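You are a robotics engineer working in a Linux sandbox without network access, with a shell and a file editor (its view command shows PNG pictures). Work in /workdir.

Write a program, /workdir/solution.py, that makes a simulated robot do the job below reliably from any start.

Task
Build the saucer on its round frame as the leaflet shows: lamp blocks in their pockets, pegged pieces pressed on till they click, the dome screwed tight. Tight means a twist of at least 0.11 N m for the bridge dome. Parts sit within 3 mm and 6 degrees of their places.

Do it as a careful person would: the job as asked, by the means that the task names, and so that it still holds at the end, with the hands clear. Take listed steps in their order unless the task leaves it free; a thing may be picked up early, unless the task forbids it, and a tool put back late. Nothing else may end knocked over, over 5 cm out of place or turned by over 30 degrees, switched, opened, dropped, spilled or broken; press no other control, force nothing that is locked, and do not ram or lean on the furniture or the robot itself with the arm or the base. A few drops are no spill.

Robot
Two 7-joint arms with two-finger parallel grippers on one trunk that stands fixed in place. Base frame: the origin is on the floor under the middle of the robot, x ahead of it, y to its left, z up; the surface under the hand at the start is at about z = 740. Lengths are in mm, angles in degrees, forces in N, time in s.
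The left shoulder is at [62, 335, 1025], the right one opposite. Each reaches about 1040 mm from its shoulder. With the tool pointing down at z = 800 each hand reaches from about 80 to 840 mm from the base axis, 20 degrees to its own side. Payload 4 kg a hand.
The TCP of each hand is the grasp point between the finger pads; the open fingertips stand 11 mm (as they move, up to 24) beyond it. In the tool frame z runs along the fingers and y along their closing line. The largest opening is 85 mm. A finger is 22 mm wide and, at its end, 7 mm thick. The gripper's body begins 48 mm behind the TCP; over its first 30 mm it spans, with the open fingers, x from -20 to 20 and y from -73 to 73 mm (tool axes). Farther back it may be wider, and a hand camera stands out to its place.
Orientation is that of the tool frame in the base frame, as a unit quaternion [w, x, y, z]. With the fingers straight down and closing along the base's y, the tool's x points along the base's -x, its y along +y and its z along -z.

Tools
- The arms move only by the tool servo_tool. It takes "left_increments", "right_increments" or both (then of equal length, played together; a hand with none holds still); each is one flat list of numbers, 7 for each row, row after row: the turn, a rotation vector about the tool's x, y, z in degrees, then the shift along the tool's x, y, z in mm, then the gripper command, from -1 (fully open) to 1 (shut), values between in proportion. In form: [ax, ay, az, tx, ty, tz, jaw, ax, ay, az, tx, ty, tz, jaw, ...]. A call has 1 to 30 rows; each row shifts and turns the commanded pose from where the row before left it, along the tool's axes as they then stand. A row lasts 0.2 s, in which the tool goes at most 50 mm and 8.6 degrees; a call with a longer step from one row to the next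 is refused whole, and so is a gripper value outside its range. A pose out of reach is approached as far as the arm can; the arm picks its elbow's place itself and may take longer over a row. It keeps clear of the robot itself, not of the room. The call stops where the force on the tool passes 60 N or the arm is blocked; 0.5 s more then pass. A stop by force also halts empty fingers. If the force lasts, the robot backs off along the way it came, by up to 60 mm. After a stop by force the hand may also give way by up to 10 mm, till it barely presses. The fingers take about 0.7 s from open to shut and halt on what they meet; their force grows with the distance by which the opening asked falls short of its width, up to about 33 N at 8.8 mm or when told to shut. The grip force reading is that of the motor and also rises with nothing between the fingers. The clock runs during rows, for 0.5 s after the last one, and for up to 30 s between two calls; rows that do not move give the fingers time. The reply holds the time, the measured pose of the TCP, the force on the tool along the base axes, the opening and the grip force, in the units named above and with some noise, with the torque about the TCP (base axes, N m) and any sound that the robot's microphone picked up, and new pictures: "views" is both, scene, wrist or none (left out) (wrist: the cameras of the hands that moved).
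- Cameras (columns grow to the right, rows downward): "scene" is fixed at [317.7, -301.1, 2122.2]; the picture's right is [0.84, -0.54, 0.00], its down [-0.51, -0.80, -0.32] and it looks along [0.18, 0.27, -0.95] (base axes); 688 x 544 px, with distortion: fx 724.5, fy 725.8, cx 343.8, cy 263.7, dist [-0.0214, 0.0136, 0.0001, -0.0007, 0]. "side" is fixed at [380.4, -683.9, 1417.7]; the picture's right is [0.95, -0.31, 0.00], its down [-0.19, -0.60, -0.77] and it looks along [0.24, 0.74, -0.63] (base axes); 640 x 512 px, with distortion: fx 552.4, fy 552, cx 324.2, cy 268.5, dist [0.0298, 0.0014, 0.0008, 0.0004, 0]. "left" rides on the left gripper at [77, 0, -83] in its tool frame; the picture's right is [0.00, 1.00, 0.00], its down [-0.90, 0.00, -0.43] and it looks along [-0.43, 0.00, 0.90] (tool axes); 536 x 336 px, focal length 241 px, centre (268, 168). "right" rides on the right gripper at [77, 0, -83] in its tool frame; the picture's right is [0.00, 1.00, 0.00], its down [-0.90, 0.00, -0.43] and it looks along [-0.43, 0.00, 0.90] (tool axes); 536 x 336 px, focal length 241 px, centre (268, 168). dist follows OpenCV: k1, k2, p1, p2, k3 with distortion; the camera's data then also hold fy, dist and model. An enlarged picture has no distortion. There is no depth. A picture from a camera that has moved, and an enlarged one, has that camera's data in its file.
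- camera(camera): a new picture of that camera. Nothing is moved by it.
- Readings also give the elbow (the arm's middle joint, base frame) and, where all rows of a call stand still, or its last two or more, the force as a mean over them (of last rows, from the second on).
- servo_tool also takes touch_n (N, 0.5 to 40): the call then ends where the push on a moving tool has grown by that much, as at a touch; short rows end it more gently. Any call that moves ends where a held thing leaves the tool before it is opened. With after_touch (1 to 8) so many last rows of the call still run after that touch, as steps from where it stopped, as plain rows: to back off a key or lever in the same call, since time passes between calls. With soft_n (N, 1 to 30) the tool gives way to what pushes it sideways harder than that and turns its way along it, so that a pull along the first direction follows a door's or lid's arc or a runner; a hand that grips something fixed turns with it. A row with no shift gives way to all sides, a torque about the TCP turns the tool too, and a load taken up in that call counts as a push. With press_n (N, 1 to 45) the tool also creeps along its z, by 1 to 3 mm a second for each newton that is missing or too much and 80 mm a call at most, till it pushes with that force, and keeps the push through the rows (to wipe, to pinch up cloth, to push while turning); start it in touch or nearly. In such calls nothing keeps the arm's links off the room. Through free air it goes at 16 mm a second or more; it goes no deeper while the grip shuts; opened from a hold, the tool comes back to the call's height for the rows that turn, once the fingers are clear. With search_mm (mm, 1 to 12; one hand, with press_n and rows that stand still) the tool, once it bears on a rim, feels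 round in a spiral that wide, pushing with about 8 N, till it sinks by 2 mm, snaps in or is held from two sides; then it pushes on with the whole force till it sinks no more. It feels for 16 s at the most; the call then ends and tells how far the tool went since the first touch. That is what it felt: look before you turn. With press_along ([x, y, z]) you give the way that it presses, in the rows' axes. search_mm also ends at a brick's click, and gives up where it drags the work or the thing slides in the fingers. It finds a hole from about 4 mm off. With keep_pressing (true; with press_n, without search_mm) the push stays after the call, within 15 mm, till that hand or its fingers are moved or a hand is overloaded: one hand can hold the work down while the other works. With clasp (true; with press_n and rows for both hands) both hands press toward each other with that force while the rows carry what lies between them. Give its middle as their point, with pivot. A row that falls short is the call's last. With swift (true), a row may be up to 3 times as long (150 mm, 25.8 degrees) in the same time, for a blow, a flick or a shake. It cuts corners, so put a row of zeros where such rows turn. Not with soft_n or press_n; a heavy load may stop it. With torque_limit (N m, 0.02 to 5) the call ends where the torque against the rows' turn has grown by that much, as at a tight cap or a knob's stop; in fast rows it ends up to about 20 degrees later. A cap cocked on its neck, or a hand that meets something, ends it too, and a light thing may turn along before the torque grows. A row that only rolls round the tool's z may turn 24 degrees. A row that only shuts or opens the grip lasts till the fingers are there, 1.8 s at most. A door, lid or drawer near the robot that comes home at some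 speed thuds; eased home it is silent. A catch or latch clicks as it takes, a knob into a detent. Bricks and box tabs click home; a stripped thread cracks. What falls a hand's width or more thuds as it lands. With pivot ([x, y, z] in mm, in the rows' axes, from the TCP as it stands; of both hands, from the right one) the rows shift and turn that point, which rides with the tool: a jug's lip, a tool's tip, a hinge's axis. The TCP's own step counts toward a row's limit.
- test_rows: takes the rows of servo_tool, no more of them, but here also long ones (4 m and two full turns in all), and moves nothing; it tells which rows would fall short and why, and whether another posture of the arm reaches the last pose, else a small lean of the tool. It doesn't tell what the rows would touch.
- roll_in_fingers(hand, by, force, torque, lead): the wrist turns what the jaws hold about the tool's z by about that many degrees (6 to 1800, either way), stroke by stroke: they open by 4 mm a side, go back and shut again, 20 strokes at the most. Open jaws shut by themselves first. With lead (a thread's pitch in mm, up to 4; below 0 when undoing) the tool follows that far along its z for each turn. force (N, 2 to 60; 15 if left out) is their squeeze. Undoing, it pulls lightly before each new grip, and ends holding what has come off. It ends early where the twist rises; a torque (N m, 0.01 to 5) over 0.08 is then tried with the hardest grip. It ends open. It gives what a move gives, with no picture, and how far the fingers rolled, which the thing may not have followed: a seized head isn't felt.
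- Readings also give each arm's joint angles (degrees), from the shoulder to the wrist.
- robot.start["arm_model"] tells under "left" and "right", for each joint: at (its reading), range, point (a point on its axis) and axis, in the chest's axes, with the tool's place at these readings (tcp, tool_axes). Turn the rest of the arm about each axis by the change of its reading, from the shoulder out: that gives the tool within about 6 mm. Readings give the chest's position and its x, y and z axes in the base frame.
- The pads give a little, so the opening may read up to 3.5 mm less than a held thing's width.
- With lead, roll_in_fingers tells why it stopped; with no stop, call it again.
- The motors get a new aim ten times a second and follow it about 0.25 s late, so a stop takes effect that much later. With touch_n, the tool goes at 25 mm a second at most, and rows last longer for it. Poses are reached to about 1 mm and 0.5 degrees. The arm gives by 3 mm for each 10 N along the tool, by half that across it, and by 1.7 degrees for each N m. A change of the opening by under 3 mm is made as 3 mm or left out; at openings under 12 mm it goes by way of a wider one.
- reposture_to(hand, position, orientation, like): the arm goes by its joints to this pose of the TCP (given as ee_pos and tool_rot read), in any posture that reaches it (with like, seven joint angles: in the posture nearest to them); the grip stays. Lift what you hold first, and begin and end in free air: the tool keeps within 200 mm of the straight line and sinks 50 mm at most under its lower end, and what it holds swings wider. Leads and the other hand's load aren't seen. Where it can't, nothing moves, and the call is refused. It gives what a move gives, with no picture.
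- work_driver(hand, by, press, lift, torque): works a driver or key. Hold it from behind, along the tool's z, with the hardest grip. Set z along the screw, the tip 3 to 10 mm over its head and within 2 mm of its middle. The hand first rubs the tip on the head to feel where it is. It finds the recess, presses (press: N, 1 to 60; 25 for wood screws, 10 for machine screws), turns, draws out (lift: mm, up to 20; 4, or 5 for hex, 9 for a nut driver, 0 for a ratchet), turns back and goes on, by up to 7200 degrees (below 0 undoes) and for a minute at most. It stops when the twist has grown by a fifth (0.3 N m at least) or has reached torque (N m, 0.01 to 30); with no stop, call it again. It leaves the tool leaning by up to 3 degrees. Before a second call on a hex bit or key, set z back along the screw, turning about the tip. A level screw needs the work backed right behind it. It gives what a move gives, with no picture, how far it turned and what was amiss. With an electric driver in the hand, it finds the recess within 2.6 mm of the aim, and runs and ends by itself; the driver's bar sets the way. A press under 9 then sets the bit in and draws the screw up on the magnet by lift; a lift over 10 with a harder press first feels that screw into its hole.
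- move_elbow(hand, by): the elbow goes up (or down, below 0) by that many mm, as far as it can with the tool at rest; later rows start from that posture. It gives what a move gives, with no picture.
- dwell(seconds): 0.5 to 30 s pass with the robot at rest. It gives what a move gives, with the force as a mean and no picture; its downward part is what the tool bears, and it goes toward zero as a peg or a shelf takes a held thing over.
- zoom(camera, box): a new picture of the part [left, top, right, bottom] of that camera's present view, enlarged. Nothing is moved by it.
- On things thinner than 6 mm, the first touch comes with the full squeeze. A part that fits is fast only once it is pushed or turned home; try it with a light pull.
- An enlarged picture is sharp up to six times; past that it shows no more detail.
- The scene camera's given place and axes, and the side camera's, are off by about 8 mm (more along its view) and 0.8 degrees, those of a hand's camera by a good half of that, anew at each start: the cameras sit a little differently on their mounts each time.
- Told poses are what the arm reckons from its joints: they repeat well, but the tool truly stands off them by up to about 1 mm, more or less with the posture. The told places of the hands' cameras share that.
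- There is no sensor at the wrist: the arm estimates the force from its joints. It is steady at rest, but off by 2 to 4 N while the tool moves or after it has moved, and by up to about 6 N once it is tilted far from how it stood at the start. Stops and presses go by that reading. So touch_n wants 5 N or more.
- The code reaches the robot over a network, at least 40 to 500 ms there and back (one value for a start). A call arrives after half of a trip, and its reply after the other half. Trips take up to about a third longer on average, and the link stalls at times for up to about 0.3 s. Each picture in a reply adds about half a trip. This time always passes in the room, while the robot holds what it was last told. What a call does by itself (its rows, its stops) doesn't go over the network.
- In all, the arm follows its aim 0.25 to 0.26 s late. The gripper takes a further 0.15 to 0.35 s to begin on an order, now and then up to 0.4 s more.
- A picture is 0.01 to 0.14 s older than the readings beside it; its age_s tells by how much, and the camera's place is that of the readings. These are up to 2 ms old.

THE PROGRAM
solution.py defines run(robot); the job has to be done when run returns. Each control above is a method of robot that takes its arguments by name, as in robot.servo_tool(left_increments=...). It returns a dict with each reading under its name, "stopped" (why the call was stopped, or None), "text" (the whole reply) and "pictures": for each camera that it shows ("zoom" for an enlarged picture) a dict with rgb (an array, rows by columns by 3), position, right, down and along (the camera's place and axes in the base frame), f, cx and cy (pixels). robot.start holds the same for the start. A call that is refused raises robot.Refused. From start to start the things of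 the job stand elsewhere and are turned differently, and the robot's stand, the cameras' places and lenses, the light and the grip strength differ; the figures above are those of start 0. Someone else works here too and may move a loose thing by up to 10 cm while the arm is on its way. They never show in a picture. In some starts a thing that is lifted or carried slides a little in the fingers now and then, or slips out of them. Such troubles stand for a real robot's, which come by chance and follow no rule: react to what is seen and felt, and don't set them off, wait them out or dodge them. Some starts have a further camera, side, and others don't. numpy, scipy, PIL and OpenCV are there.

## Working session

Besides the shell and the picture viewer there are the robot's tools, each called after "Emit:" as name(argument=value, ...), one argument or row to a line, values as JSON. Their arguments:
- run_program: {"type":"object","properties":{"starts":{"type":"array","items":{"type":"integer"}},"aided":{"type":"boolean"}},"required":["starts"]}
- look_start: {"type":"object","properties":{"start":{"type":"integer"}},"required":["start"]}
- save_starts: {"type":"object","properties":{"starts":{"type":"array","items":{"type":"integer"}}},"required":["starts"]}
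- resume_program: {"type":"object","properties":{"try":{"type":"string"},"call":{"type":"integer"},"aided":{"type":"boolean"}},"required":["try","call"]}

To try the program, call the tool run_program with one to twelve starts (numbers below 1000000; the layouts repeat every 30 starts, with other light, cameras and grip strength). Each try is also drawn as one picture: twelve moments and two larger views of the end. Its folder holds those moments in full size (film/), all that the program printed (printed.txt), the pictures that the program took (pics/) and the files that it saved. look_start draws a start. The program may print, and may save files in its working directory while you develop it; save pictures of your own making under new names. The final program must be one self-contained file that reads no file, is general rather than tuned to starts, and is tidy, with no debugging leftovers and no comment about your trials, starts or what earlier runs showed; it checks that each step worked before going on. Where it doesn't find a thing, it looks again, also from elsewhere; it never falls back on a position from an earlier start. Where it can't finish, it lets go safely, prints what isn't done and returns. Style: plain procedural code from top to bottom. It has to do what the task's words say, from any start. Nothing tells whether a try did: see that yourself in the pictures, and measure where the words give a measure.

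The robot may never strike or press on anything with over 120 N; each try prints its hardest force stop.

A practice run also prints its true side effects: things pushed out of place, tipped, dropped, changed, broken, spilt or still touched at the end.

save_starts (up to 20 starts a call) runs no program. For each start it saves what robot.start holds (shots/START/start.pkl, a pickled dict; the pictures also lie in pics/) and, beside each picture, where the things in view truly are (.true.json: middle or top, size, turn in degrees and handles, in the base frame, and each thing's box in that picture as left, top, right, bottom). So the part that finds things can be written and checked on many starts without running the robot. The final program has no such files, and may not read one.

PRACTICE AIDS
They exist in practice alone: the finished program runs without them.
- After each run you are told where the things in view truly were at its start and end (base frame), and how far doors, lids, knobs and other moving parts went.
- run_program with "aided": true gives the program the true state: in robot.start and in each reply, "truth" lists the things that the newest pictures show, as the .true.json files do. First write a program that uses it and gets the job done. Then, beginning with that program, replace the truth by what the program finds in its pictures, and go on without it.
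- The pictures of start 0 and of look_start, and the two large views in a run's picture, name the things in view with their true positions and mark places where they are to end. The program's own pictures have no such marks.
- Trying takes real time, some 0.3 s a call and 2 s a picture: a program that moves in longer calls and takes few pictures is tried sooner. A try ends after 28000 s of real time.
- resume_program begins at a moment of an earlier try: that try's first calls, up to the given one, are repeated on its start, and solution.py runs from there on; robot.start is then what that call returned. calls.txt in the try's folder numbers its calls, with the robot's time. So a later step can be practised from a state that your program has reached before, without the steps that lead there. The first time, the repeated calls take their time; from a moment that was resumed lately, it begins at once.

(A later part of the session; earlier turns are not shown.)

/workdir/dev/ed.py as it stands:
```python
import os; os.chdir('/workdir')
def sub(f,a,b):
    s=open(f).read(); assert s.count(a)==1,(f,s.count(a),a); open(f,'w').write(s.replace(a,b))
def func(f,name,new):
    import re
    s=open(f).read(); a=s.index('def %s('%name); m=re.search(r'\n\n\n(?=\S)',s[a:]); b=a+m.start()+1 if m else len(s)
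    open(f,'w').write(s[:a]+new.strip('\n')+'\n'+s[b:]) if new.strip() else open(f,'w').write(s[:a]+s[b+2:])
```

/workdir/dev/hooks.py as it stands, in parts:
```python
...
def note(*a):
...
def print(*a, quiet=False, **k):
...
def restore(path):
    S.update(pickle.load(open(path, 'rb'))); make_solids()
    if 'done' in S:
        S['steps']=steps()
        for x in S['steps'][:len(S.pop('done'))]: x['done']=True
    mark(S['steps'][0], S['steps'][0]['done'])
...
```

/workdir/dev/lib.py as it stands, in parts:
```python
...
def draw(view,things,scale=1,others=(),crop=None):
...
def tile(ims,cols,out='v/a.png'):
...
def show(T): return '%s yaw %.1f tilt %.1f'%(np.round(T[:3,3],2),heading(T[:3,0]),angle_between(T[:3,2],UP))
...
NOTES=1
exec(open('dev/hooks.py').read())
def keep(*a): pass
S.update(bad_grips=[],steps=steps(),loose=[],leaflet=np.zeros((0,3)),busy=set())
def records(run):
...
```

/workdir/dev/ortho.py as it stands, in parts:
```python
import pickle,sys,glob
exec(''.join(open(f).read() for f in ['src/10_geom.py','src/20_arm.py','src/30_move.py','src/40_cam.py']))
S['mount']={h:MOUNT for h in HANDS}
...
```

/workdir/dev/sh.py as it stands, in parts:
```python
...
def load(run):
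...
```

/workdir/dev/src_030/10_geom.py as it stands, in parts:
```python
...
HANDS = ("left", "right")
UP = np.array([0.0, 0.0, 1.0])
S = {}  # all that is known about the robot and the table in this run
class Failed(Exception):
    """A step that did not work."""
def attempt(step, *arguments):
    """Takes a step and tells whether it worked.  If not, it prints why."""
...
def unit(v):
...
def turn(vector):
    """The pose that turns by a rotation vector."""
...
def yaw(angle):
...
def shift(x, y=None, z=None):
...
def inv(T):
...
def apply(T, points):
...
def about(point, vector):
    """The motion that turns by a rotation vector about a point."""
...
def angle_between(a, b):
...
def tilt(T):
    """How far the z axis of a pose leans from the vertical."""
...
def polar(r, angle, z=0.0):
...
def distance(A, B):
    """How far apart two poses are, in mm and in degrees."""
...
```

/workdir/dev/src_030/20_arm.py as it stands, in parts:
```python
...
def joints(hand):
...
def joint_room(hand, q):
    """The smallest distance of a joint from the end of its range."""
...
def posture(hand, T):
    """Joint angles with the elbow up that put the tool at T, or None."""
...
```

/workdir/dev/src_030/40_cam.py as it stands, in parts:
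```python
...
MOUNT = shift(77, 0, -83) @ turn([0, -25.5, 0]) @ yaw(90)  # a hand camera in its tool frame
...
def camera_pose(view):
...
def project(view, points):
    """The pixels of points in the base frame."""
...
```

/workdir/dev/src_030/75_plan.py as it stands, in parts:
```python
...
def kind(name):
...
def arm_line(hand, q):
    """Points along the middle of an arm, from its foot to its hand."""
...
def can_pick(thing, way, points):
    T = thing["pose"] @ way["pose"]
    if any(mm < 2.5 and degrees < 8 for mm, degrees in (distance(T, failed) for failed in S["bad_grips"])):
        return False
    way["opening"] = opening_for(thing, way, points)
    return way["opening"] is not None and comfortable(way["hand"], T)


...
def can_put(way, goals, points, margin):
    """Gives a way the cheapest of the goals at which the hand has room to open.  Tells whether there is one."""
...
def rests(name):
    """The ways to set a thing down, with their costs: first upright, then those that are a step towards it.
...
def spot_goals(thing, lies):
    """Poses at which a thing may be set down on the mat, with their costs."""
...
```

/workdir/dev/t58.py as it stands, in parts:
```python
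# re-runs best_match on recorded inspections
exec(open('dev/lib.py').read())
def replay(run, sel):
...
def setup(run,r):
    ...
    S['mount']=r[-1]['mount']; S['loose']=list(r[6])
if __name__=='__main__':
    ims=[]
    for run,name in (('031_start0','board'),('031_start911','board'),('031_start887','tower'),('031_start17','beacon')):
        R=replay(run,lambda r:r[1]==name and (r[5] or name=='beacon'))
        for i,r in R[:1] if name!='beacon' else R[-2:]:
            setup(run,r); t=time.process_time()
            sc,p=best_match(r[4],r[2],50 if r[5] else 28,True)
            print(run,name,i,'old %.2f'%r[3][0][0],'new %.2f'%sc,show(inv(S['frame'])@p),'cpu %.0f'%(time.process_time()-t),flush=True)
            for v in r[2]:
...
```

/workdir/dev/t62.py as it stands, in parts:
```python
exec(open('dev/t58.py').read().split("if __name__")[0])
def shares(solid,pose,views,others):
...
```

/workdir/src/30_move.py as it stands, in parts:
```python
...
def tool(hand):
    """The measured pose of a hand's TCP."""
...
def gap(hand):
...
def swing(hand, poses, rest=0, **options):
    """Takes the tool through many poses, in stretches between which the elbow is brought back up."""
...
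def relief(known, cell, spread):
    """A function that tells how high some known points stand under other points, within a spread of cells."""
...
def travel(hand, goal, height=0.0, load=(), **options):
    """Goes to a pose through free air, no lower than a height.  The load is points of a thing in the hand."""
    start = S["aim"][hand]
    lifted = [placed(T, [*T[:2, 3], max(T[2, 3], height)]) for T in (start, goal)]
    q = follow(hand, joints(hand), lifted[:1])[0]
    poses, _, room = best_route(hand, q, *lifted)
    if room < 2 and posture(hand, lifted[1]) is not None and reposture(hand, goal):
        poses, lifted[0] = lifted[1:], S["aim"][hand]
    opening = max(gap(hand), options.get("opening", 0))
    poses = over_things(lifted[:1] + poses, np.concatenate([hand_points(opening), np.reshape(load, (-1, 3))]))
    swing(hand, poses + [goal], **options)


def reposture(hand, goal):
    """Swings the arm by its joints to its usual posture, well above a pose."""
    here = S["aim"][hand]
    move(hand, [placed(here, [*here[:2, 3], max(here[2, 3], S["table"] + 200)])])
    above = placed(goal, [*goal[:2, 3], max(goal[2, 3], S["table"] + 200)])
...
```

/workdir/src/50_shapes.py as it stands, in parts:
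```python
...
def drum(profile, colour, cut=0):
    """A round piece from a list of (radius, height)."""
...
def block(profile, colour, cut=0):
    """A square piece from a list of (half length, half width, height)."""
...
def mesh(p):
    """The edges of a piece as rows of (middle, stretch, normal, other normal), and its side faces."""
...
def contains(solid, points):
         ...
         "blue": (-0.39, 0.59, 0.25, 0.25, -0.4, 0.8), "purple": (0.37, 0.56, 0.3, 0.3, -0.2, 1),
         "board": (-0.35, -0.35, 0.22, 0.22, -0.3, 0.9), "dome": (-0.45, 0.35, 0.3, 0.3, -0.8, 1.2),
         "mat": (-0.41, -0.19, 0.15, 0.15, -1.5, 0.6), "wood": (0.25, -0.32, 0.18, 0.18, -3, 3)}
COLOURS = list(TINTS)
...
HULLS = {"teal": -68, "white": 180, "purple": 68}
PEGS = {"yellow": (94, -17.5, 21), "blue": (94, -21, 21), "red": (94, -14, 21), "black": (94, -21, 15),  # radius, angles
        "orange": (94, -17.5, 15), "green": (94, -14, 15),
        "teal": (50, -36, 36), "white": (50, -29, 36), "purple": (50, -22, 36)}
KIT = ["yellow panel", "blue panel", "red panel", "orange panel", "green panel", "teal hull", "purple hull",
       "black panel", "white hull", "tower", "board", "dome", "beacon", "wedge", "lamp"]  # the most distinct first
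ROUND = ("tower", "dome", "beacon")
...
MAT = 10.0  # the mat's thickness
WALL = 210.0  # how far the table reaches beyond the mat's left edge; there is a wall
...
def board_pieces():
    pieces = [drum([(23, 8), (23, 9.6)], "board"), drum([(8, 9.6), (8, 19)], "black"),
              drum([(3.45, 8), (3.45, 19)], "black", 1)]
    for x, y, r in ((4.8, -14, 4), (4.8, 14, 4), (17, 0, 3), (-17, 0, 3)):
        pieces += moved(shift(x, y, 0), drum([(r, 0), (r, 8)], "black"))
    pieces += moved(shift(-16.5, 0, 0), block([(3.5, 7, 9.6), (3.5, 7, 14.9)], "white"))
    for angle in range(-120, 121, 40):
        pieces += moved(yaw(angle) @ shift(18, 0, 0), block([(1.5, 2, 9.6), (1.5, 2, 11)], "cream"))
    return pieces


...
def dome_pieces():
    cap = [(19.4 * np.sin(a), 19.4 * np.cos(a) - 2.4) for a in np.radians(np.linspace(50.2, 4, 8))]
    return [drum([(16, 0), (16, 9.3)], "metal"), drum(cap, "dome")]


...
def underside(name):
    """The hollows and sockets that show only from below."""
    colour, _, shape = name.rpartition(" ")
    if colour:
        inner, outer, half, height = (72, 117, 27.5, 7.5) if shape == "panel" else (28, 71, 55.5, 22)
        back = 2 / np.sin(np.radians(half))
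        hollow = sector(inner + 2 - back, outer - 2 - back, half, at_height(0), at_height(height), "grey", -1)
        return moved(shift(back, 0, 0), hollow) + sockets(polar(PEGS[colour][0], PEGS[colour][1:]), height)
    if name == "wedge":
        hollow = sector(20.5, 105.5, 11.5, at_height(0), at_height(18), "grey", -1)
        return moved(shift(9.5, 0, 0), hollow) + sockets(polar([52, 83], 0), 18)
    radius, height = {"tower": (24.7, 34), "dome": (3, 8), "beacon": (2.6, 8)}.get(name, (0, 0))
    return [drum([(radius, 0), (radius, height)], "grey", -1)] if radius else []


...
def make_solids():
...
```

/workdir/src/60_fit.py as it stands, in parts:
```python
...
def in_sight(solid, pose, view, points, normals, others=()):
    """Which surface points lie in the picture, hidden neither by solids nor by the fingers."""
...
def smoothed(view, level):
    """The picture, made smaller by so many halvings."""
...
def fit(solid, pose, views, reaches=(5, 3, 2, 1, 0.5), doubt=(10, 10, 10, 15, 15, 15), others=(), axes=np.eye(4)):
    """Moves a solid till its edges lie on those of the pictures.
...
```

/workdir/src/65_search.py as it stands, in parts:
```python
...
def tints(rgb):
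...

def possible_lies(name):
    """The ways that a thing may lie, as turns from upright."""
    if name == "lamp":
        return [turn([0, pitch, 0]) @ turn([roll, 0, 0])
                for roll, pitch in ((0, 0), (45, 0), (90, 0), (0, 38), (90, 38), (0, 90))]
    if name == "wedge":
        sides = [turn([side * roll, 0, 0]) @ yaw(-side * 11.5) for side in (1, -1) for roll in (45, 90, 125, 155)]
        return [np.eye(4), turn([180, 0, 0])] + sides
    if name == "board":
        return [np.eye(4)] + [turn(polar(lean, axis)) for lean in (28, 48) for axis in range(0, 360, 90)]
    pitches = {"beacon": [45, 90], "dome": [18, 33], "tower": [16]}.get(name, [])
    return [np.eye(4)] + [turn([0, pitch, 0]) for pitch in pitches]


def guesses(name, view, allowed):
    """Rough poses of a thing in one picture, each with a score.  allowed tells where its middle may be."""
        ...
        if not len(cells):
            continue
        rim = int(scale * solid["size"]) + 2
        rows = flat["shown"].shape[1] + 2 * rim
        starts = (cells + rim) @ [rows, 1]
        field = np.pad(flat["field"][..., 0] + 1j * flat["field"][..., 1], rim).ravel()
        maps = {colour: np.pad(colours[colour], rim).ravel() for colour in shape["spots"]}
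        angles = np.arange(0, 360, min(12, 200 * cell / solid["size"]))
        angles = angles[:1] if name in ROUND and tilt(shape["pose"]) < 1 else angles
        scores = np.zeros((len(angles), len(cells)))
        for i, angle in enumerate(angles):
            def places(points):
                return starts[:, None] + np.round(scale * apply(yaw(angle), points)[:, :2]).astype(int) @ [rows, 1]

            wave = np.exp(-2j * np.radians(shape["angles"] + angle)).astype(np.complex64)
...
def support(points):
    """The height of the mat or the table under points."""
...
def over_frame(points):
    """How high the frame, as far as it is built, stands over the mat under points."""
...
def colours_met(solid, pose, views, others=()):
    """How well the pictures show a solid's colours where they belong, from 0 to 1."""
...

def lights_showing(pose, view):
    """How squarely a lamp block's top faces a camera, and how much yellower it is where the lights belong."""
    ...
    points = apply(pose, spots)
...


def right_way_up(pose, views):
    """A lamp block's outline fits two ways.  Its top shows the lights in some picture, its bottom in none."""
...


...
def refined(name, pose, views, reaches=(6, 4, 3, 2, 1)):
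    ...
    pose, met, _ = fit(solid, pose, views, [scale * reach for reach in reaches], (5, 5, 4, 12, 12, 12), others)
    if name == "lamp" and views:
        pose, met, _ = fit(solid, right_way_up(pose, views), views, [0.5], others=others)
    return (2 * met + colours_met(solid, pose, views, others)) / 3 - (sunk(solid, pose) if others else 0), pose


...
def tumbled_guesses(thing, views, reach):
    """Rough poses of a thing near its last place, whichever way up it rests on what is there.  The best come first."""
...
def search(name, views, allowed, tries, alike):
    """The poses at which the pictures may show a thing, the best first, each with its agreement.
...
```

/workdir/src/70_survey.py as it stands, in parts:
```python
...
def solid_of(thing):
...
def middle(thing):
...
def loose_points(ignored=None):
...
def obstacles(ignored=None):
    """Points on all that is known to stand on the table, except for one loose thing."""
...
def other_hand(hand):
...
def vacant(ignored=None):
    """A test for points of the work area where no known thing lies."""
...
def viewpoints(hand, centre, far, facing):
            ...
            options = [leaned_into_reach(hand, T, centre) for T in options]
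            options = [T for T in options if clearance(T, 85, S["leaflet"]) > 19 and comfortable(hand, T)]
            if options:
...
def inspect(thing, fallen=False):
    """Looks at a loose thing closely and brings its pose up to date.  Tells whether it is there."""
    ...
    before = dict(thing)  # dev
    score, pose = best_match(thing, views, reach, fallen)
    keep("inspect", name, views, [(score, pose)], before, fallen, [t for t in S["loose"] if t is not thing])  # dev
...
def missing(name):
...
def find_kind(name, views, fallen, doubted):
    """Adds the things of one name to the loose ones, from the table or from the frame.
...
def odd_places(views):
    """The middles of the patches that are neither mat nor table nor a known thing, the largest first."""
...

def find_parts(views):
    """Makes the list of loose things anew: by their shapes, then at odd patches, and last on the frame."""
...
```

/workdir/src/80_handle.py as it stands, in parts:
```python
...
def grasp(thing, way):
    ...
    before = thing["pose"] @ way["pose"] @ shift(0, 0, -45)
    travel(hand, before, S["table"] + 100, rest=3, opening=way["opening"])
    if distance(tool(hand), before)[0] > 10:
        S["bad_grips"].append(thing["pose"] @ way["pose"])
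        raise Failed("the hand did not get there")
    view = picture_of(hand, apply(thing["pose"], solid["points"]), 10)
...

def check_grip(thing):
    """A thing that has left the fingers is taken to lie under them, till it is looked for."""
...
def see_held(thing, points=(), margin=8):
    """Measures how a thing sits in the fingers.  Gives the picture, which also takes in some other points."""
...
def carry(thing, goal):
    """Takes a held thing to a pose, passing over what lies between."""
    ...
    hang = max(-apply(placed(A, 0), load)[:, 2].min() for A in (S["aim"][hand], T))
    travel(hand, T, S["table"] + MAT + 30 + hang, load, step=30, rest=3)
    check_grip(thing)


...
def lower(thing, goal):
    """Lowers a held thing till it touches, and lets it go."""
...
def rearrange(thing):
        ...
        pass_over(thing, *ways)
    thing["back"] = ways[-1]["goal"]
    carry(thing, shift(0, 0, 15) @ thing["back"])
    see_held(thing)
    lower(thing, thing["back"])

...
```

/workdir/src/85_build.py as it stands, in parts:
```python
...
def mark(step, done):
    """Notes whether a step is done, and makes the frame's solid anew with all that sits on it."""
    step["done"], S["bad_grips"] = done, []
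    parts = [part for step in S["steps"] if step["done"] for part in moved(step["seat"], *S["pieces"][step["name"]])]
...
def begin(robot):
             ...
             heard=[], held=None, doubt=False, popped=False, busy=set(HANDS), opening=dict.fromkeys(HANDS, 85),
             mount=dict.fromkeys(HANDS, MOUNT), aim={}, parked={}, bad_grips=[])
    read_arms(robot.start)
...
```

```bash
cd /workdir && python3 - <<'EOF'
exec(open('dev/ed.py').read())
# colours
sub('src/50_shapes.py','''"board": (-0.35, -0.35, 0.22, 0.22, -0.3, 0.9), "dome": (-0.45, 0.35, 0.3, 0.3, -0.8, 1.2),
         "mat": (-0.41, -0.19, 0.15, 0.15, -1.5, 0.6), "wood": (0.25, -0.32, 0.18, 0.18, -3, 3)}''',
'''"board": (-0.52, -0.4, 0.45, 0.3, -0.7, 0.9), "diode": (0.06, -0.27, 0.15, 0.25, 0.2, 3),
         "dome": (-0.45, 0.35, 0.3, 0.3, -0.8, 1.2), "mat": (-0.41, -0.19, 0.15, 0.15, -1.5, 0.6),
         "wood": (0.25, -0.32, 0.18, 0.18, -3, 3)}''')
sub('src/50_shapes.py','''block([(1.5, 2, 9.6), (1.5, 2, 11)], "cream"))''','''block([(1.5, 2, 9.6), (1.5, 2, 11)], "diode"))''')
sub('src/50_shapes.py','''PEGS = {"yellow": (94, -17.5, 21), "blue": (94, -21, 21), "red": (94, -14, 21), "black": (94, -21, 15),  # radius, angles
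        "orange": (94, -17.5, 15), "green": (94, -14, 15),
        "teal": (50, -36, 36), "white": (50, -29, 36), "purple": (50, -22, 36)}''',
'''# the radius and the two angles at which a piece has its pegs
PEGS = {"yellow": (94, -17.5, 21), "blue": (94, -21, 21), "red": (94, -14, 21),
        "black": (94, -21, 15), "orange": (94, -17.5, 15), "green": (94, -14, 15),
        "teal": (50, -36, 36), "white": (50, -29, 36), "purple": (50, -22, 36)}''')
sub('src/50_shapes.py','''drum([(16, 0), (16, 9.3)], "metal")''','''drum([(15.2, 0), (16, 0.8), (16, 9.3)], "metal")''')

func('src/65_search.py','lights_showing','''
def mark_showing(name, pose, view):
    """How squarely a thing's marked end faces a camera, and how clearly the mark shows there.

    A lamp block's mark is the yellow lights on its top, the beacon's is the dark hole in its bottom.
    """
    if name == "lamp":
        spots, normal, channel = [[x, y, 12.2] for y in (0, -3.2, 3.2) for x in (-7, 0, 7)], pose[:3, 2], [0, 1, 0]
    else:
        spots, normal, channel = polar(np.repeat([0.8, 4.8, 4.8], 3), 120 * np.arange(9)), -pose[:3, 2], [0, 0, 0.4]
    points = apply(pose, spots)
    if not in_sight(S["solids"][name], pose, view, points, np.tile(normal, (9, 1))).all():
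        return 0.0, 0.0
    pixels = project(view, points[None]).astype(np.float32)
    values = tints(cv2.remap(smoothed(view, 0), pixels, None, cv2.INTER_LINEAR))[0] @ channel
    return unit(camera_pose(view)[:3, 3] - points[1]) @ normal, np.median(values[3:]) - values[:3].mean()
''')
func('src/65_search.py','right_way_up','''
def right_way_up(name, pose, views):
    """A small thing's outline fits two ways.  Its marked end shows the mark in some picture, the other in none."""
    poses = pose, pose @ about(S["solids"][name]["centre"], [180, 0, 0])
    sights = [(*mark_showing(name, poses[face], view), face) for face in (0, 1) for view in views]
    _, clearness, face = max(sights, key=lambda sight: sight[1] * min(sight[0], 0.4))
    return poses[face if clearness > 0.1 else 1 - max(sights)[2]]


def lookalikes(name, pose):
    """Other poses in which a thing has much the same outline."""
    centre = S["solids"][name]["centre"]
    if name == "beacon":
        return [about(apply(pose, centre), angle * UP) @ pose for angle in (60, 90, 120)]
    if name == "board":
        return [pose @ yaw(angle) for angle in range(40, 360, 40)]
    return [pose @ about(centre, [180, 0, 0])] if name == "tower" else []
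''')
sub('src/65_search.py','''    if name == "lamp" and views:
        pose, met, _ = fit(solid, right_way_up(pose, views), views, [0.5], others=others)''',
'''    if name in ("lamp", "beacon") and views:
        pose, met, _ = fit(solid, right_way_up(name, pose, views), views, [0.5], others=others)''')
func('src/65_search.py','possible_lies','''
def possible_lies(name):
    """The ways that a thing may lie, as turns from upright.  One that has fallen may be on its side or its back."""
    if name == "lamp":
        return [turn([0, pitch, 0]) @ turn([roll, 0, 0])
                for roll, pitch in ((0, 0), (45, 0), (90, 0), (0, 38), (90, 38), (0, 90))]
    if name == "wedge":
        sides = [turn([side * roll, 0, 0]) @ yaw(-side * 11.5) for side in (1, -1) for roll in (45, 90, 125, 155)]
        return [np.eye(4), turn([180, 0, 0])] + sides
    leans = {"beacon": [45, 90], "dome": [18, 33], "tower": [16], "board": [28, 48]}.get(name, [])
    if name in S["dropped"]:
        leans = leans + [90, 150, 180]
    return [np.eye(4)] + [turn(polar(lean, axis)) for lean in leans
                          for axis in ([90] if name in ROUND or lean == 180 else range(0, 360, 90))]
''')
sub('src/65_search.py','''angles = angles[:1] if name in ROUND and tilt(shape["pose"]) < 1 else angles''',
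'''angles = angles[:1] if name in ROUND and abs(shape["pose"][2, 2]) > 0.999 else angles''')

func('src/70_survey.py','best_match','''
def best_match(thing, views, reach):
    """The pose near its last place at which some pictures show a thing best, and how well.

    If the usual lies fit only in part, or the thing has fallen, all lies are tried.
    """
    name, centre, free = thing["name"], middle(thing), vacant(thing)
    others = relief(np.concatenate(loose_points(thing) + [np.zeros((1, 3))]), 4, 3)

    def bettered(best, poses, least=0.0):
        for score, pose in sorted((refined(name, pose, views) for pose in poses), key=lambda entry: -entry[0]):
            place = apply(pose, solid_of(thing)["centre"])
            if score > max(best[0] + 0.02, least) and place[2] > others(place):
                return score, pose
        return best

    found = search(name, views, lambda points: free(points) & (np.hypot(*(points - centre)[:, :2].T) < reach), 8, 8)
    best = max(found + [refined(name, thing["pose"], views)], key=lambda entry: entry[0])
    best = bettered(best, lookalikes(name, best[1]))
    if views and (best[0] < 0.85 if name in S["dropped"] else 0.45 < best[0] < 0.76):
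        tumbled = bettered(best, tumbled_guesses(thing, views, reach)[:80])
        tumbled = bettered(tumbled, lookalikes(name, tumbled[1]))
        note("tumbled", best[0], tumbled[0], tilt(tumbled[1]))  # dev
        best = tumbled if tumbled[0] > 0.72 else best
    return best
''')
sub('src/70_survey.py','''    def bettered(best, poses, least=0.0):''','''    def bettered(best, poses):''')
sub('src/70_survey.py','''if score > max(best[0] + 0.02, least) and''','''if score > best[0] + 0.02 and''')
sub('src/70_survey.py','best_match(thing, views, reach, fallen)','best_match(thing, views, reach)')
func('src/70_survey.py','find_parts','''
def find_at(name, place, fallen=False):
    """Looks closely for a missing thing at a place, and adds it to the loose ones if it is there."""
    thing = {"name": name, "pose": shift(place - S["solids"][name]["centre"]), "troubles": 0}
    if missing(name) and (fallen or vacant()(place[None])[0]) and inspect(thing, fallen):
        S["loose"].append(thing)
        note("found at odd place", name, middle(thing), tilt(thing["pose"]))  # dev


def find_parts(views):
    """Makes the list of loose things anew: by their shapes, then at odd patches, and last on the frame."""
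    S["loose"], doubted = [], {name: [] for name in KIT}
    for name in 2 * KIT:
        if missing(name):
            find_kind(name, views, False, doubted[name])
    for place, name in itertools.product(odd_places(views)[:4], KIT):
        find_at(name, place)
    for name in KIT:
        if missing(name):
            find_kind(name, views, True, doubted[name])
    all_over = apply(S["frame"], [25 * UP, *polar(85, range(0, 360, 45), 25)])
    for name, place in itertools.product(sorted(S["dropped"]), all_over):
        find_at(name, place, fallen=True)
''')

# falling short
sub('src/30_move.py','''    """Goes to a pose through free air, no lower than a height.  The load is points of a thing in the hand."""''',
'''    """Goes to a pose through free air, no lower than a height, and tells whether it got there.

    The load is points of a thing in the hand.
    """''')
sub('src/30_move.py','''    swing(hand, poses + [goal], **options)
''','''    swing(hand, poses + [goal], **options)
    arrived = distance(tool(hand), goal)[0] < 10
    if not arrived:
        S["missed"][hand].append(goal)
        note("!! fell short", hand, distance(tool(hand), goal)[0], joints(hand))  # dev
    return arrived
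''')
func('src/75_plan.py','comfortable','''
def near_one(T, poses, most_mm, most_degrees):
    return any(mm < most_mm and degrees < most_degrees for mm, degrees in (distance(T, other) for other in poses))


def comfortable(hand, T):
    """Whether the arm can hold the tool at T with its joints clear of their ends, off the wall and the parked arm."""
    q = posture(hand, T)
    if q is None or joint_room(hand, q) < 6 or near_one(T, S["missed"][hand], 65, 12):
        return False
    points = np.concatenate([arm_line(hand, q)[16:], apply(T, [[60, 0, -130]])])
    return (apply(inv(S["mat"]["pose"]), points)[:, 1].max() < S["mat"]["half"][1] + WALL - 80
            and np.linalg.norm(points[:, None] - S["parked"][other_hand(hand)], axis=2).min() > 175)
''')
sub('src/75_plan.py','''    if any(mm < 2.5 and degrees < 8 for mm, degrees in (distance(T, failed) for failed in S["bad_grips"])):
''','''    if near_one(T, S["bad_grips"], 2.5, 8):
''')
sub('src/80_handle.py','''    travel(hand, before, S["table"] + 100, rest=3, opening=way["opening"])
    if distance(tool(hand), before)[0] > 10:
        S["bad_grips"].append(thing["pose"] @ way["pose"])
        raise''','''    if not travel(hand, before, S["table"] + 100, rest=3, opening=way["opening"]):
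        raise''')
func('src/80_handle.py','check_grip','''
def grounded(thing):
    """The pose in which a held thing would rest on what is straight under it."""
    pose = tool(thing["hand"]) @ thing["held"]
    points = apply(pose, solid_of(thing)["points"])
    return shift(0, 0, (support(points) + over_frame(points) - points[:, 2]).max()) @ pose


def check_grip(thing):
    """A thing that has left the fingers is taken to lie under them, till it is looked for."""
    if gap(thing["hand"]) < thing["width"] - 4:
        thing.update(pose=grounded(thing), fallen=True)
        solid_of(thing).pop("templates", None)
        S["dropped"].add(thing["name"])
        S["held"] = None
        S["loose"].append(thing)
        raise Failed("it slipped out of the fingers")
''')
sub('src/80_handle.py','''    travel(hand, T, S["table"] + MAT + 30 + hang, load, step=30, rest=3)
    check_grip(thing)
''','''    arrived = travel(hand, T, S["table"] + MAT + 30 + hang, load, step=30, rest=3)
    check_grip(thing)
    if not arrived:
        raise Failed("the hand did not get there")
''')
func('src/80_handle.py','let_go','''
def set_aside(thing):
    """Sets a held thing down on a free spot, or else where it came from."""
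    check_grip(thing)
    way = {"hand": thing["hand"], "pose": inv(thing["held"]), "width": thing["width"], "goal": thing["back"]}
    for lies in rests(thing["name"]):
        if can_put(way, spot_goals(thing, lies), obstacles(), 3):
            break
    carry(thing, shift(0, 0, 15) @ way["goal"])
    lower(thing, way["goal"])


def let_go():
    """After a trouble: what is still in the hand is set aside, or at worst set straight down."""
    for _ in range(4):
        if S["held"]:
            attempt(set_aside, S["held"])
    if S["held"]:
        attempt(lower, S["held"], grounded(S["held"]))
''')
sub('src/80_handle.py','''    thing["back"] = ways[-1]["goal"]
    carry(thing, shift(0, 0, 15) @ thing["back"])
    see_held(thing)
    lower(thing, thing["back"])''','''        thing["back"] = ways[1]["goal"]
    carry(thing, shift(0, 0, 15) @ ways[-1]["goal"])
    see_held(thing)
    lower(thing, ways[-1]["goal"])''')
sub('src/85_build.py','''step["done"], S["bad_grips"] = done, []''','''step["done"] = done
    S.update(bad_grips=[], missed={hand: [] for hand in HANDS})''')
sub('src/85_build.py','''mount=dict.fromkeys(HANDS, MOUNT), aim={}, parked={}, bad_grips=[])''','''mount=dict.fromkeys(HANDS, MOUNT), aim={}, parked={}, bad_grips=[], missed={hand: [] for hand in HANDS},
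             dropped=set())''')
sub('dev/hooks.py','''    S.update(pickle.load(open(path, 'rb'))); make_solids()''','''    S['dropped']=set(); S.update(pickle.load(open(path, 'rb'))); make_solids()''')
sub('dev/lib.py','''S.update(bad_grips=[],''','''S.update(dropped=set(),missed={h:[] for h in HANDS},bad_grips=[],''')
sub('dev/t58.py','''setup(run,r); t=time.process_time()''','''setup(run,r); S['dropped']={name}; t=time.process_time()''')
sub('dev/t58.py',''',50 if r[5] else 28,True)''',''',50 if r[5] else 28)''')
sub('dev/t58.py','''for i,r in R[:1] if name!='beacon' else R[-2:]:''','''for i,r in R[:2] if name=='tower' else R[:1] if name!='beacon' else R[:2]+R[-2:]:''')
sub('dev/t58.py','''(r[5] or name=='beacon')''','''(r[5] or name=='beacon' or name=='tower' and r[3][0][0]>.7 and r[-1]['done']==17 and np.hypot(*(r[3][0][1][:2,3]-r[4]['pose'][:2,3]))<30)''')
EOF
OMP_NUM_THREADS=1 python3 dev/t58.py
```

```text
    tumbled 0.7 0.7 174.7
031_start0 board 117 old 0.34 new 0.70 [24.46 23.5  25.  ] yaw -103.5 tilt 174.7 cpu 20
    tumbled 0.75 0.75 59.54
031_start911 board 136 old 0.27 new 0.75 [  2.38 -12.51  21.46] yaw -38.5 tilt 59.5 cpu 20
031_start887 tower 274 old 0.91 new 0.86 [  25.44 -349.79   -0.74] yaw -121.1 tilt 0.4 cpu 0
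    tumbled 0.61 0.61 89.58
031_start887 tower 277 old 0.55 new 0.61 [  38.88 -102.75   48.75] yaw 102.0 tilt 89.6 cpu 2
    tumbled 0.66 0.73 1.74
031_start17 beacon 319 old 0.74 new 0.73 [ 137.82 -157.62  -10.39] yaw -126.9 tilt 1.7 cpu 1
    tumbled 0.84 0.84 1.43
031_start17 beacon 323 old 0.89 new 0.84 [ -82.93 -149.17    0.01] yaw -149.6 tilt 1.4 cpu 1
    tumbled 0.76 0.76 89.25
031_start17 beacon 360 old 0.62 new 0.76 [-118.4  -126.34    5.13] yaw 8.8 tilt 89.2 cpu 1
    tumbled 0.8 0.8 87.39
031_start17 beacon 362 old 0.58 new 0.80 [-118.   -126.46    6.65] yaw -29.8 tilt 87.4 cpu 1
```

View /workdir/v/a.png

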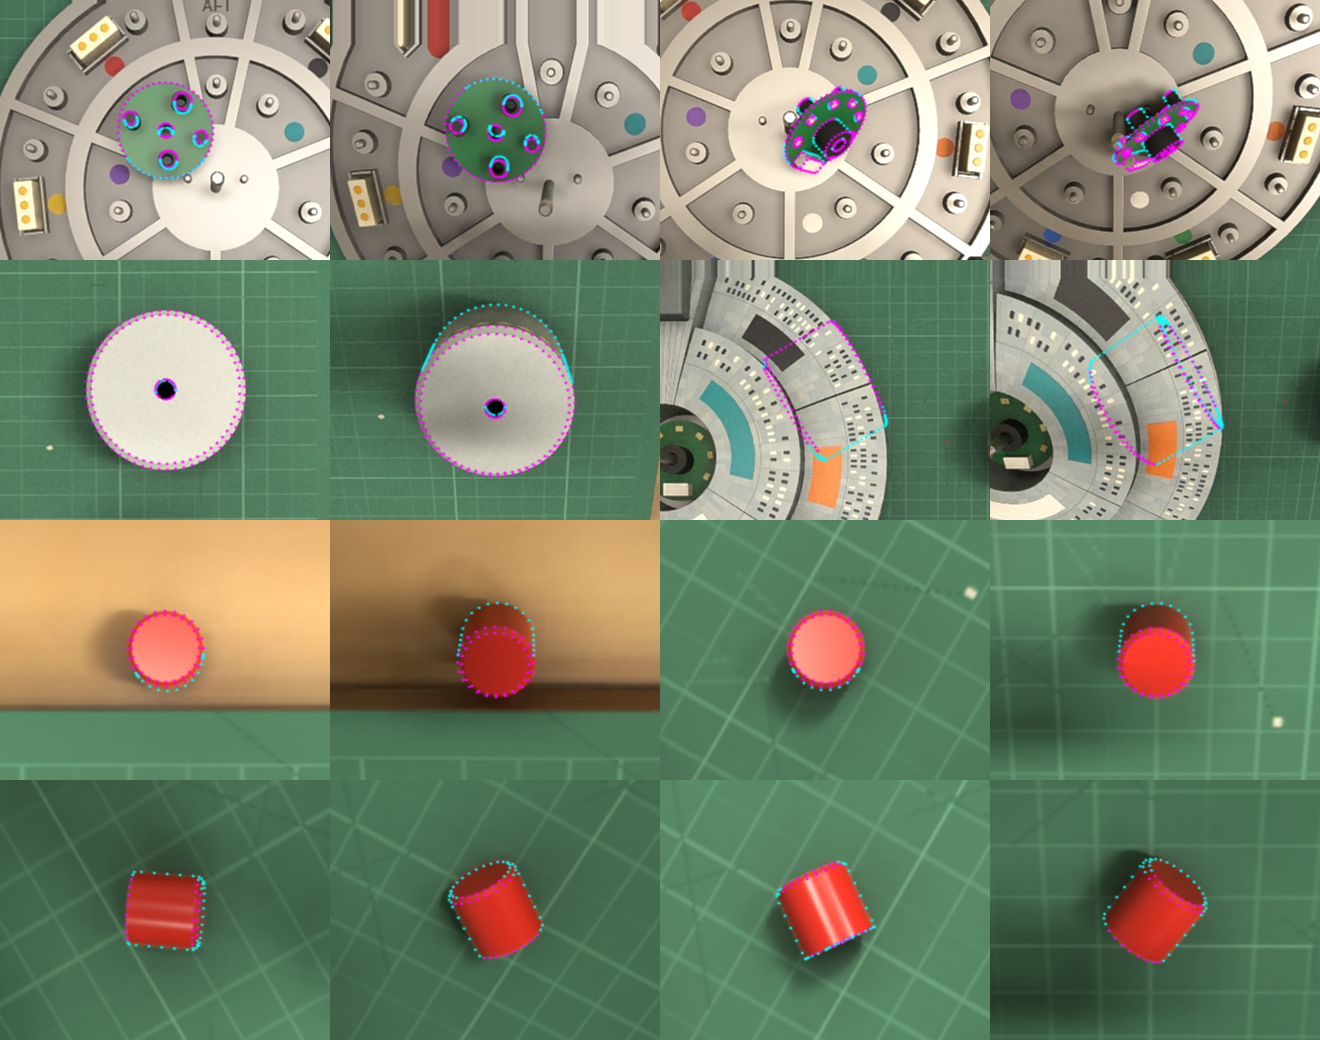

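```bash
cd /workdir && python3 - <<'EOF'
exec(open('dev/ed.py').read())
sub('src/50_shapes.py','"board": (-0.52, -0.4, 0.45, 0.3, -0.7, 0.9)','"board": (-0.5, -0.38, 0.55, 0.4, -0.7, 0.9)')
EOF
cat > dev/t63.py <<'EOF'
exec(open('dev/t58.py').read().split("if __name__")[0])
make_solids(); print({n:round(float(s['size']),1) for n,s in S['solids'].items()})
run='031_start887'; ims=[]
for i,r in replay(run,lambda r:r[1]=='tower')[:5]:
    setup(run,r); S['dropped']={'tower'}; sol=S['solids']['tower']
    sc,p=best_match(r[4],r[2],28)
    print(i,'old %.2f'%r[3][0][0],'new %.2f'%sc,show(inv(S['frame'])@p),fit(sol,p,r[2],[1])[1],colours_met(sol,p,r[2]),flush=True)
    ims+=[draw(v,[(sol,p)],crop=(330,260)) for v in r[2]]
tile(ims,4)
EOF
OMP_NUM_THREADS=1 python3 dev/t63.py
```

```text
{'frame': 118.4, 'lamp': 14.1, 'board': 23.0, 'wedge': 55.5, 'tower': 32.4, 'dome': 17.0, 'beacon': 9.4, 'yellow panel': 55.4, 'blue panel': 55.4, 'red panel': 55.4, 'black panel': 55.4, 'orange panel': 55.4, 'green panel': 55.4, 'teal hull': 59.9, 'white hull': 59.9, 'purple hull': 59.9}
274 old 0.91 new 0.86 [  25.44 -349.79   -0.74] yaw -121.1 tilt 0.4 0.8731759928403702 0.8215566
    tumbled 0.57 0.59 81.35
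277 old 0.55 new 0.57 [ 10.88 -75.89  47.04] yaw 112.0 tilt 90.7 0.4353864157965488 0.83966625
    tumbled 0.82 0.82 179.82
282 old 0.78 new 0.82 [  10.94 -206.13   36.12] yaw 178.7 tilt 179.8 0.8260579976449275 0.8002002
    tumbled 0.81 0.81 179.71
300 old 0.79 new 0.81 [-103.49 -160.91   36.49] yaw 179.3 tilt 179.7 0.8399471256475983 0.7639543
    tumbled 0.83 0.83 179.87
312 old 0.79 new 0.83 [-103.19 -160.7    36.97] yaw -178.6 tilt 179.9 0.8496681033492496 0.77386296
```

View /workdir/v/a.png

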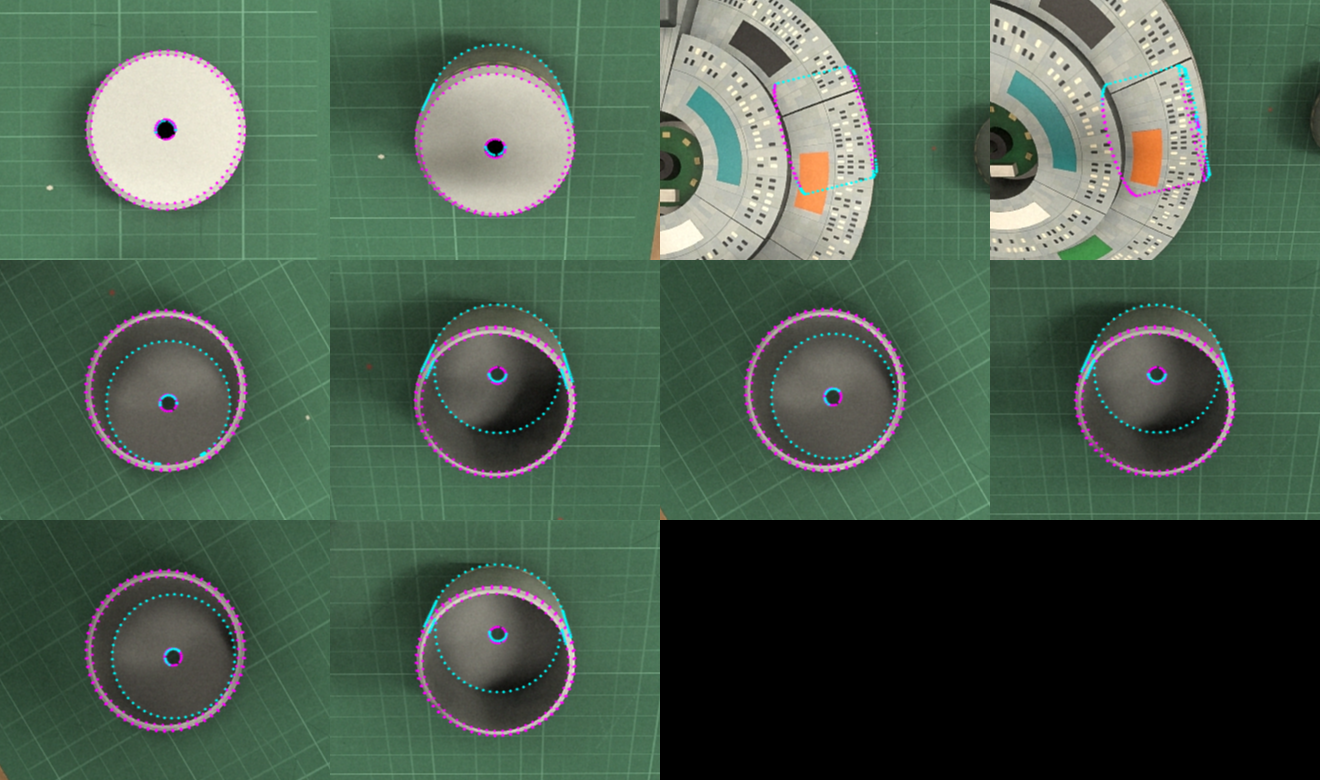

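```bash
cd /workdir && python3 - <<'EOF'
exec(open('dev/ed.py').read())
func('src/50_shapes.py','build','''
def height_maps(pieces, x, y, cell):
    """The heights of the top and the bottom of some pieces on a grid, and the colours of both."""
    heights, paint = np.stack([0 * x - 99, 0 * x + 99]), np.zeros((2, *x.shape), np.uint8)
    for p in pieces:
        for ring in p["rings"]:
            outline = np.round((ring[:, 1::-1] - [y.min(), x.min()]) / cell * 16).astype(np.int32)
            where = np.nonzero(cv2.fillPoly(np.zeros(x.shape, np.uint8), [outline], 1, shift=4))
            radii = np.hypot(ring[:, 0], ring[:, 1])
            z = np.interp(np.hypot(x[where], y[where]), np.sort(radii), ring[np.argsort(radii), 2])
            for side, way in enumerate((1, -1)):
                changed = (p["cut"] != -way) & ((z - heights[side][where]) * (-way if p["cut"] else way) > 0)
                heights[side][where] = np.where(changed, z, heights[side][where])
                paint[side][where] = np.where(changed, COLOURS.index(p["colour"]), paint[side][where])
    return heights, paint


def build(pieces, cell=0.4):
    """A solid: its height maps on a grid, the edges that may show, and spots of its surface with their colours."""
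    corners = np.concatenate([p["rings"].reshape(-1, 3) for p in pieces])
    low, high = corners.min(0) - 2.5 * cell, corners.max(0) + 2.5 * cell
    x, y = np.meshgrid(*(np.arange(low[i], high[i], cell) for i in (0, 1)), indexing="ij")
    (top, bottom), paints = height_maps(pieces, x, y, cell)
    solid, filled = {"low": low, "high": high, "cell": cell, "top": top, "bottom": bottom}, top > bottom

    meshes = [mesh(p) for p in pieces]
    edges = np.concatenate([m[0] for m in meshes])
    steep = np.where(np.abs(edges[:, 2:3, 2]) < np.abs(edges[:, 3:4, 2]), edges[:, 2], edges[:, 3])
    flat = (edges[:, 2] + edges[:, 3] - steep)[:, 2:] * UP
    bent = (edges[:, 2] * edges[:, 3]).sum(1) < 0.99999
    solid["edges"] = edges[bent & ~contains(solid, edges[:, 0] + 1.75 * cell * steep - 0.03 * flat)]

    spots, colours = [], []
    for z, paint, way in zip((top, bottom), paints, (1, -1)):
        plain = (cv2.dilate(paint, np.ones((5, 5))) == cv2.erode(paint, np.ones((5, 5)))) & filled
        plain &= (np.indices(x.shape) % int(np.clip(np.sqrt(plain.sum() / 300), 3, 10)) == 0).all(0)
        spots.append(np.stack([np.c_[x[plain], y[plain], z[plain]], np.tile(way * UP, (plain.sum(), 1))], 1))
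        colours.append(paint[plain])
    spots = np.concatenate(spots + [m[1] for m in meshes])
    colours = np.concatenate(colours + [np.full(len(m[1]), COLOURS.index(p["colour"])) for m, p in zip(meshes, pieces)])
    bare = ~contains(solid, spots[:, 0] + 1.75 * cell * spots[:, 1])
    solid["spots"], solid["colours"] = spots[bare], colours[bare]
    solid["points"] = np.concatenate([solid["edges"][:, 0], solid["spots"][:, 0]])
    areas = cell ** 2 * np.array([np.bincount(paint[filled], minlength=len(COLOURS)) for paint in paints])
    solid["areas"] = {COLOURS[c]: areas[0, c] or areas[1, c] for c in np.unique(solid["colours"])}
    solid["centre"] = np.array([x[filled].mean(), y[filled].mean(), (top + bottom)[filled].mean() / 2])
    solid["size"] = np.linalg.norm(solid["points"] - solid["centre"], axis=1).max()
    return solid
''')
sub('src/50_shapes.py','''         "wood": (0.25, -0.32, 0.18, 0.18, -3, 3)}''','''         "wood": (0.25, -0.32, 0.18, 0.18, -3, 3), "shade": (0.03, -0.02, 0.2, 0.2, -3, 0.5)}''')
sub('src/50_shapes.py','''    radius, height = {"tower": (24.7, 34), "dome": (3, 8), "beacon": (2.6, 8)}.get(name, (0, 0))
    return [drum([(radius, 0), (radius, height)], "grey", -1)] if radius else []''',
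'''    holes = {"tower": (24.7, 34, "shade"), "dome": (3, 8, "metal"), "beacon": (2.6, 8, "beacon")}
    radius, height, colour = holes.get(name, (0, 0, ""))
    return [drum([(radius, 0), (radius, height)], colour, -1)] if radius else []''')
EOF
cat > dev/t64.py <<'EOF'
# regression of best_match over recorded inspections
exec(open('dev/t58.py').read().split("if __name__")[0])
import collections
acc=collections.defaultdict(list)
for run in sys.argv[1:]:
    for i,r in replay(run,lambda r:len(r)>7 and not r[5] and r[3][0][0]>.62 and len(r[2])):
        if r[1]=='lamp' and i%3: continue
        setup(run,r); S['dropped']=set(); sol=S['solids'][r[1]]
        sc,p=best_match(r[4],r[2],28); o=r[3][0]
        d=np.linalg.norm(apply(p,sol['centre'])-apply(o[1],sol['centre'])); a=angle_between(p[:3,2],o[1][:3,2])
        alt=max([refined(r[1],q,r[2])[0] for q in lookalikes(r[1],p)]+[0]) if r[1]!='beacon' else 0
        acc[kind(r[1])].append((o[0],sc,alt))
        if d>1 or a>6 or sc<o[0]-.05: print(run,i,r[1],'old %.2f new %.2f d %.1f a %.0f'%(o[0],sc,d,a),flush=True)
for k,v in acc.items(): v=np.array(v); print(k,len(v),v.mean(0),v.min(0),'margin',(v[:,1]-v[:,2]).min().round(2))
EOF
(OMP_NUM_THREADS=1 python3 dev/t64.py 031_start17 > /tmp/a.txt &  OMP_NUM_THREADS=1 python3 dev/t64.py 031_start887 031_start0 > /tmp/b.txt; wait); cat /tmp/a.txt /tmp/b.txt
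```

```text
    tumbled 0.61 0.88 88.14
    tumbled 0.76 0.76 1.59
031_start17 294 tower old 0.83 new 0.76 d 0.4 a 1
031_start17 298 tower old 0.84 new 0.77 d 0.2 a 1
    tumbled 0.66 0.73 1.74
031_start17 319 beacon old 0.74 new 0.73 d 0.9 a 178
031_start17 323 beacon old 0.89 new 0.84 d 0.7 a 179
031_start17 352 beacon old 0.64 new 0.76 d 1.4 a 89
board 3 [0.82 0.85 0.72] [0.78 0.83 0.7 ] margin 0.13
dome 5 [0.82 0.82 0.  ] [0.78 0.78 0.  ] margin 0.78
wedge 5 [0.84 0.84 0.  ] [0.8 0.8 0. ] margin 0.8
lamp 5 [0.89 0.89 0.  ] [0.8 0.8 0. ] margin 0.8
panel 9 [0.9 0.9 0. ] [0.83 0.84 0.  ] margin 0.84
hull 9 [0.91 0.91 0.  ] [0.87 0.87 0.  ] margin 0.87
tower 2 [0.83 0.76 0.58] [0.83 0.76 0.56] margin 0.16
beacon 3 [0.75 0.78 0.  ] [0.64 0.73 0.  ] margin 0.73
    tumbled 0.55 0.75 14.91
031_start887 166 yellow panel old 0.78 new 0.75 d 1.7 a 169
    tumbled 0.52 0.84 14.19
031_start887 274 tower old 0.91 new 0.86 d 0.1 a 0
031_start887 282 tower old 0.78 new 0.85 d 0.3 a 179
031_start887 300 tower old 0.79 new 0.85 d 0.7 a 180
031_start887 312 tower old 0.79 new 0.85 d 0.5 a 179
031_start887 334 tower old 0.78 new 0.83 d 0.3 a 179
031_start887 352 tower old 0.78 new 0.83 d 0.4 a 180
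031_start887 370 tower old 0.80 new 0.85 d 0.5 a 179
031_start887 392 tower old 0.78 new 0.81 d 0.5 a 179
031_start887 410 tower old 0.80 new 0.86 d 0.5 a 179
031_start887 428 tower old 0.80 new 0.84 d 0.4 a 180
031_start887 454 tower old 0.80 new 0.84 d 0.4 a 180
031_start887 472 tower old 0.80 new 0.83 d 0.7 a 180
031_start887 487 tower old 0.80 new 0.85 d 0.4 a 180
031_start887 507 tower old 0.77 new 0.82 d 0.3 a 179
031_start887 525 tower old 0.78 new 0.84 d 0.2 a 179
031_start887 543 tower old 0.76 new 0.86 d 0.5 a 179
board 5 [0.89 0.92 0.77] [0.84 0.89 0.75] margin 0.14
lamp 17 [0.88 0.88 0.  ] [0.84 0.84 0.  ] margin 0.84
wedge 3 [0.86 0.86 0.  ] [0.84 0.84 0.  ] margin 0.84
panel 10 [0.87 0.87 0.  ] [0.78 0.75 0.  ] margin 0.75
hull 6 [0.93 0.93 0.  ] [0.91 0.91 0.  ] margin 0.91
tower 16 [0.8  0.84 0.79] [0.76 0.81 0.6 ] margin 0.01
```

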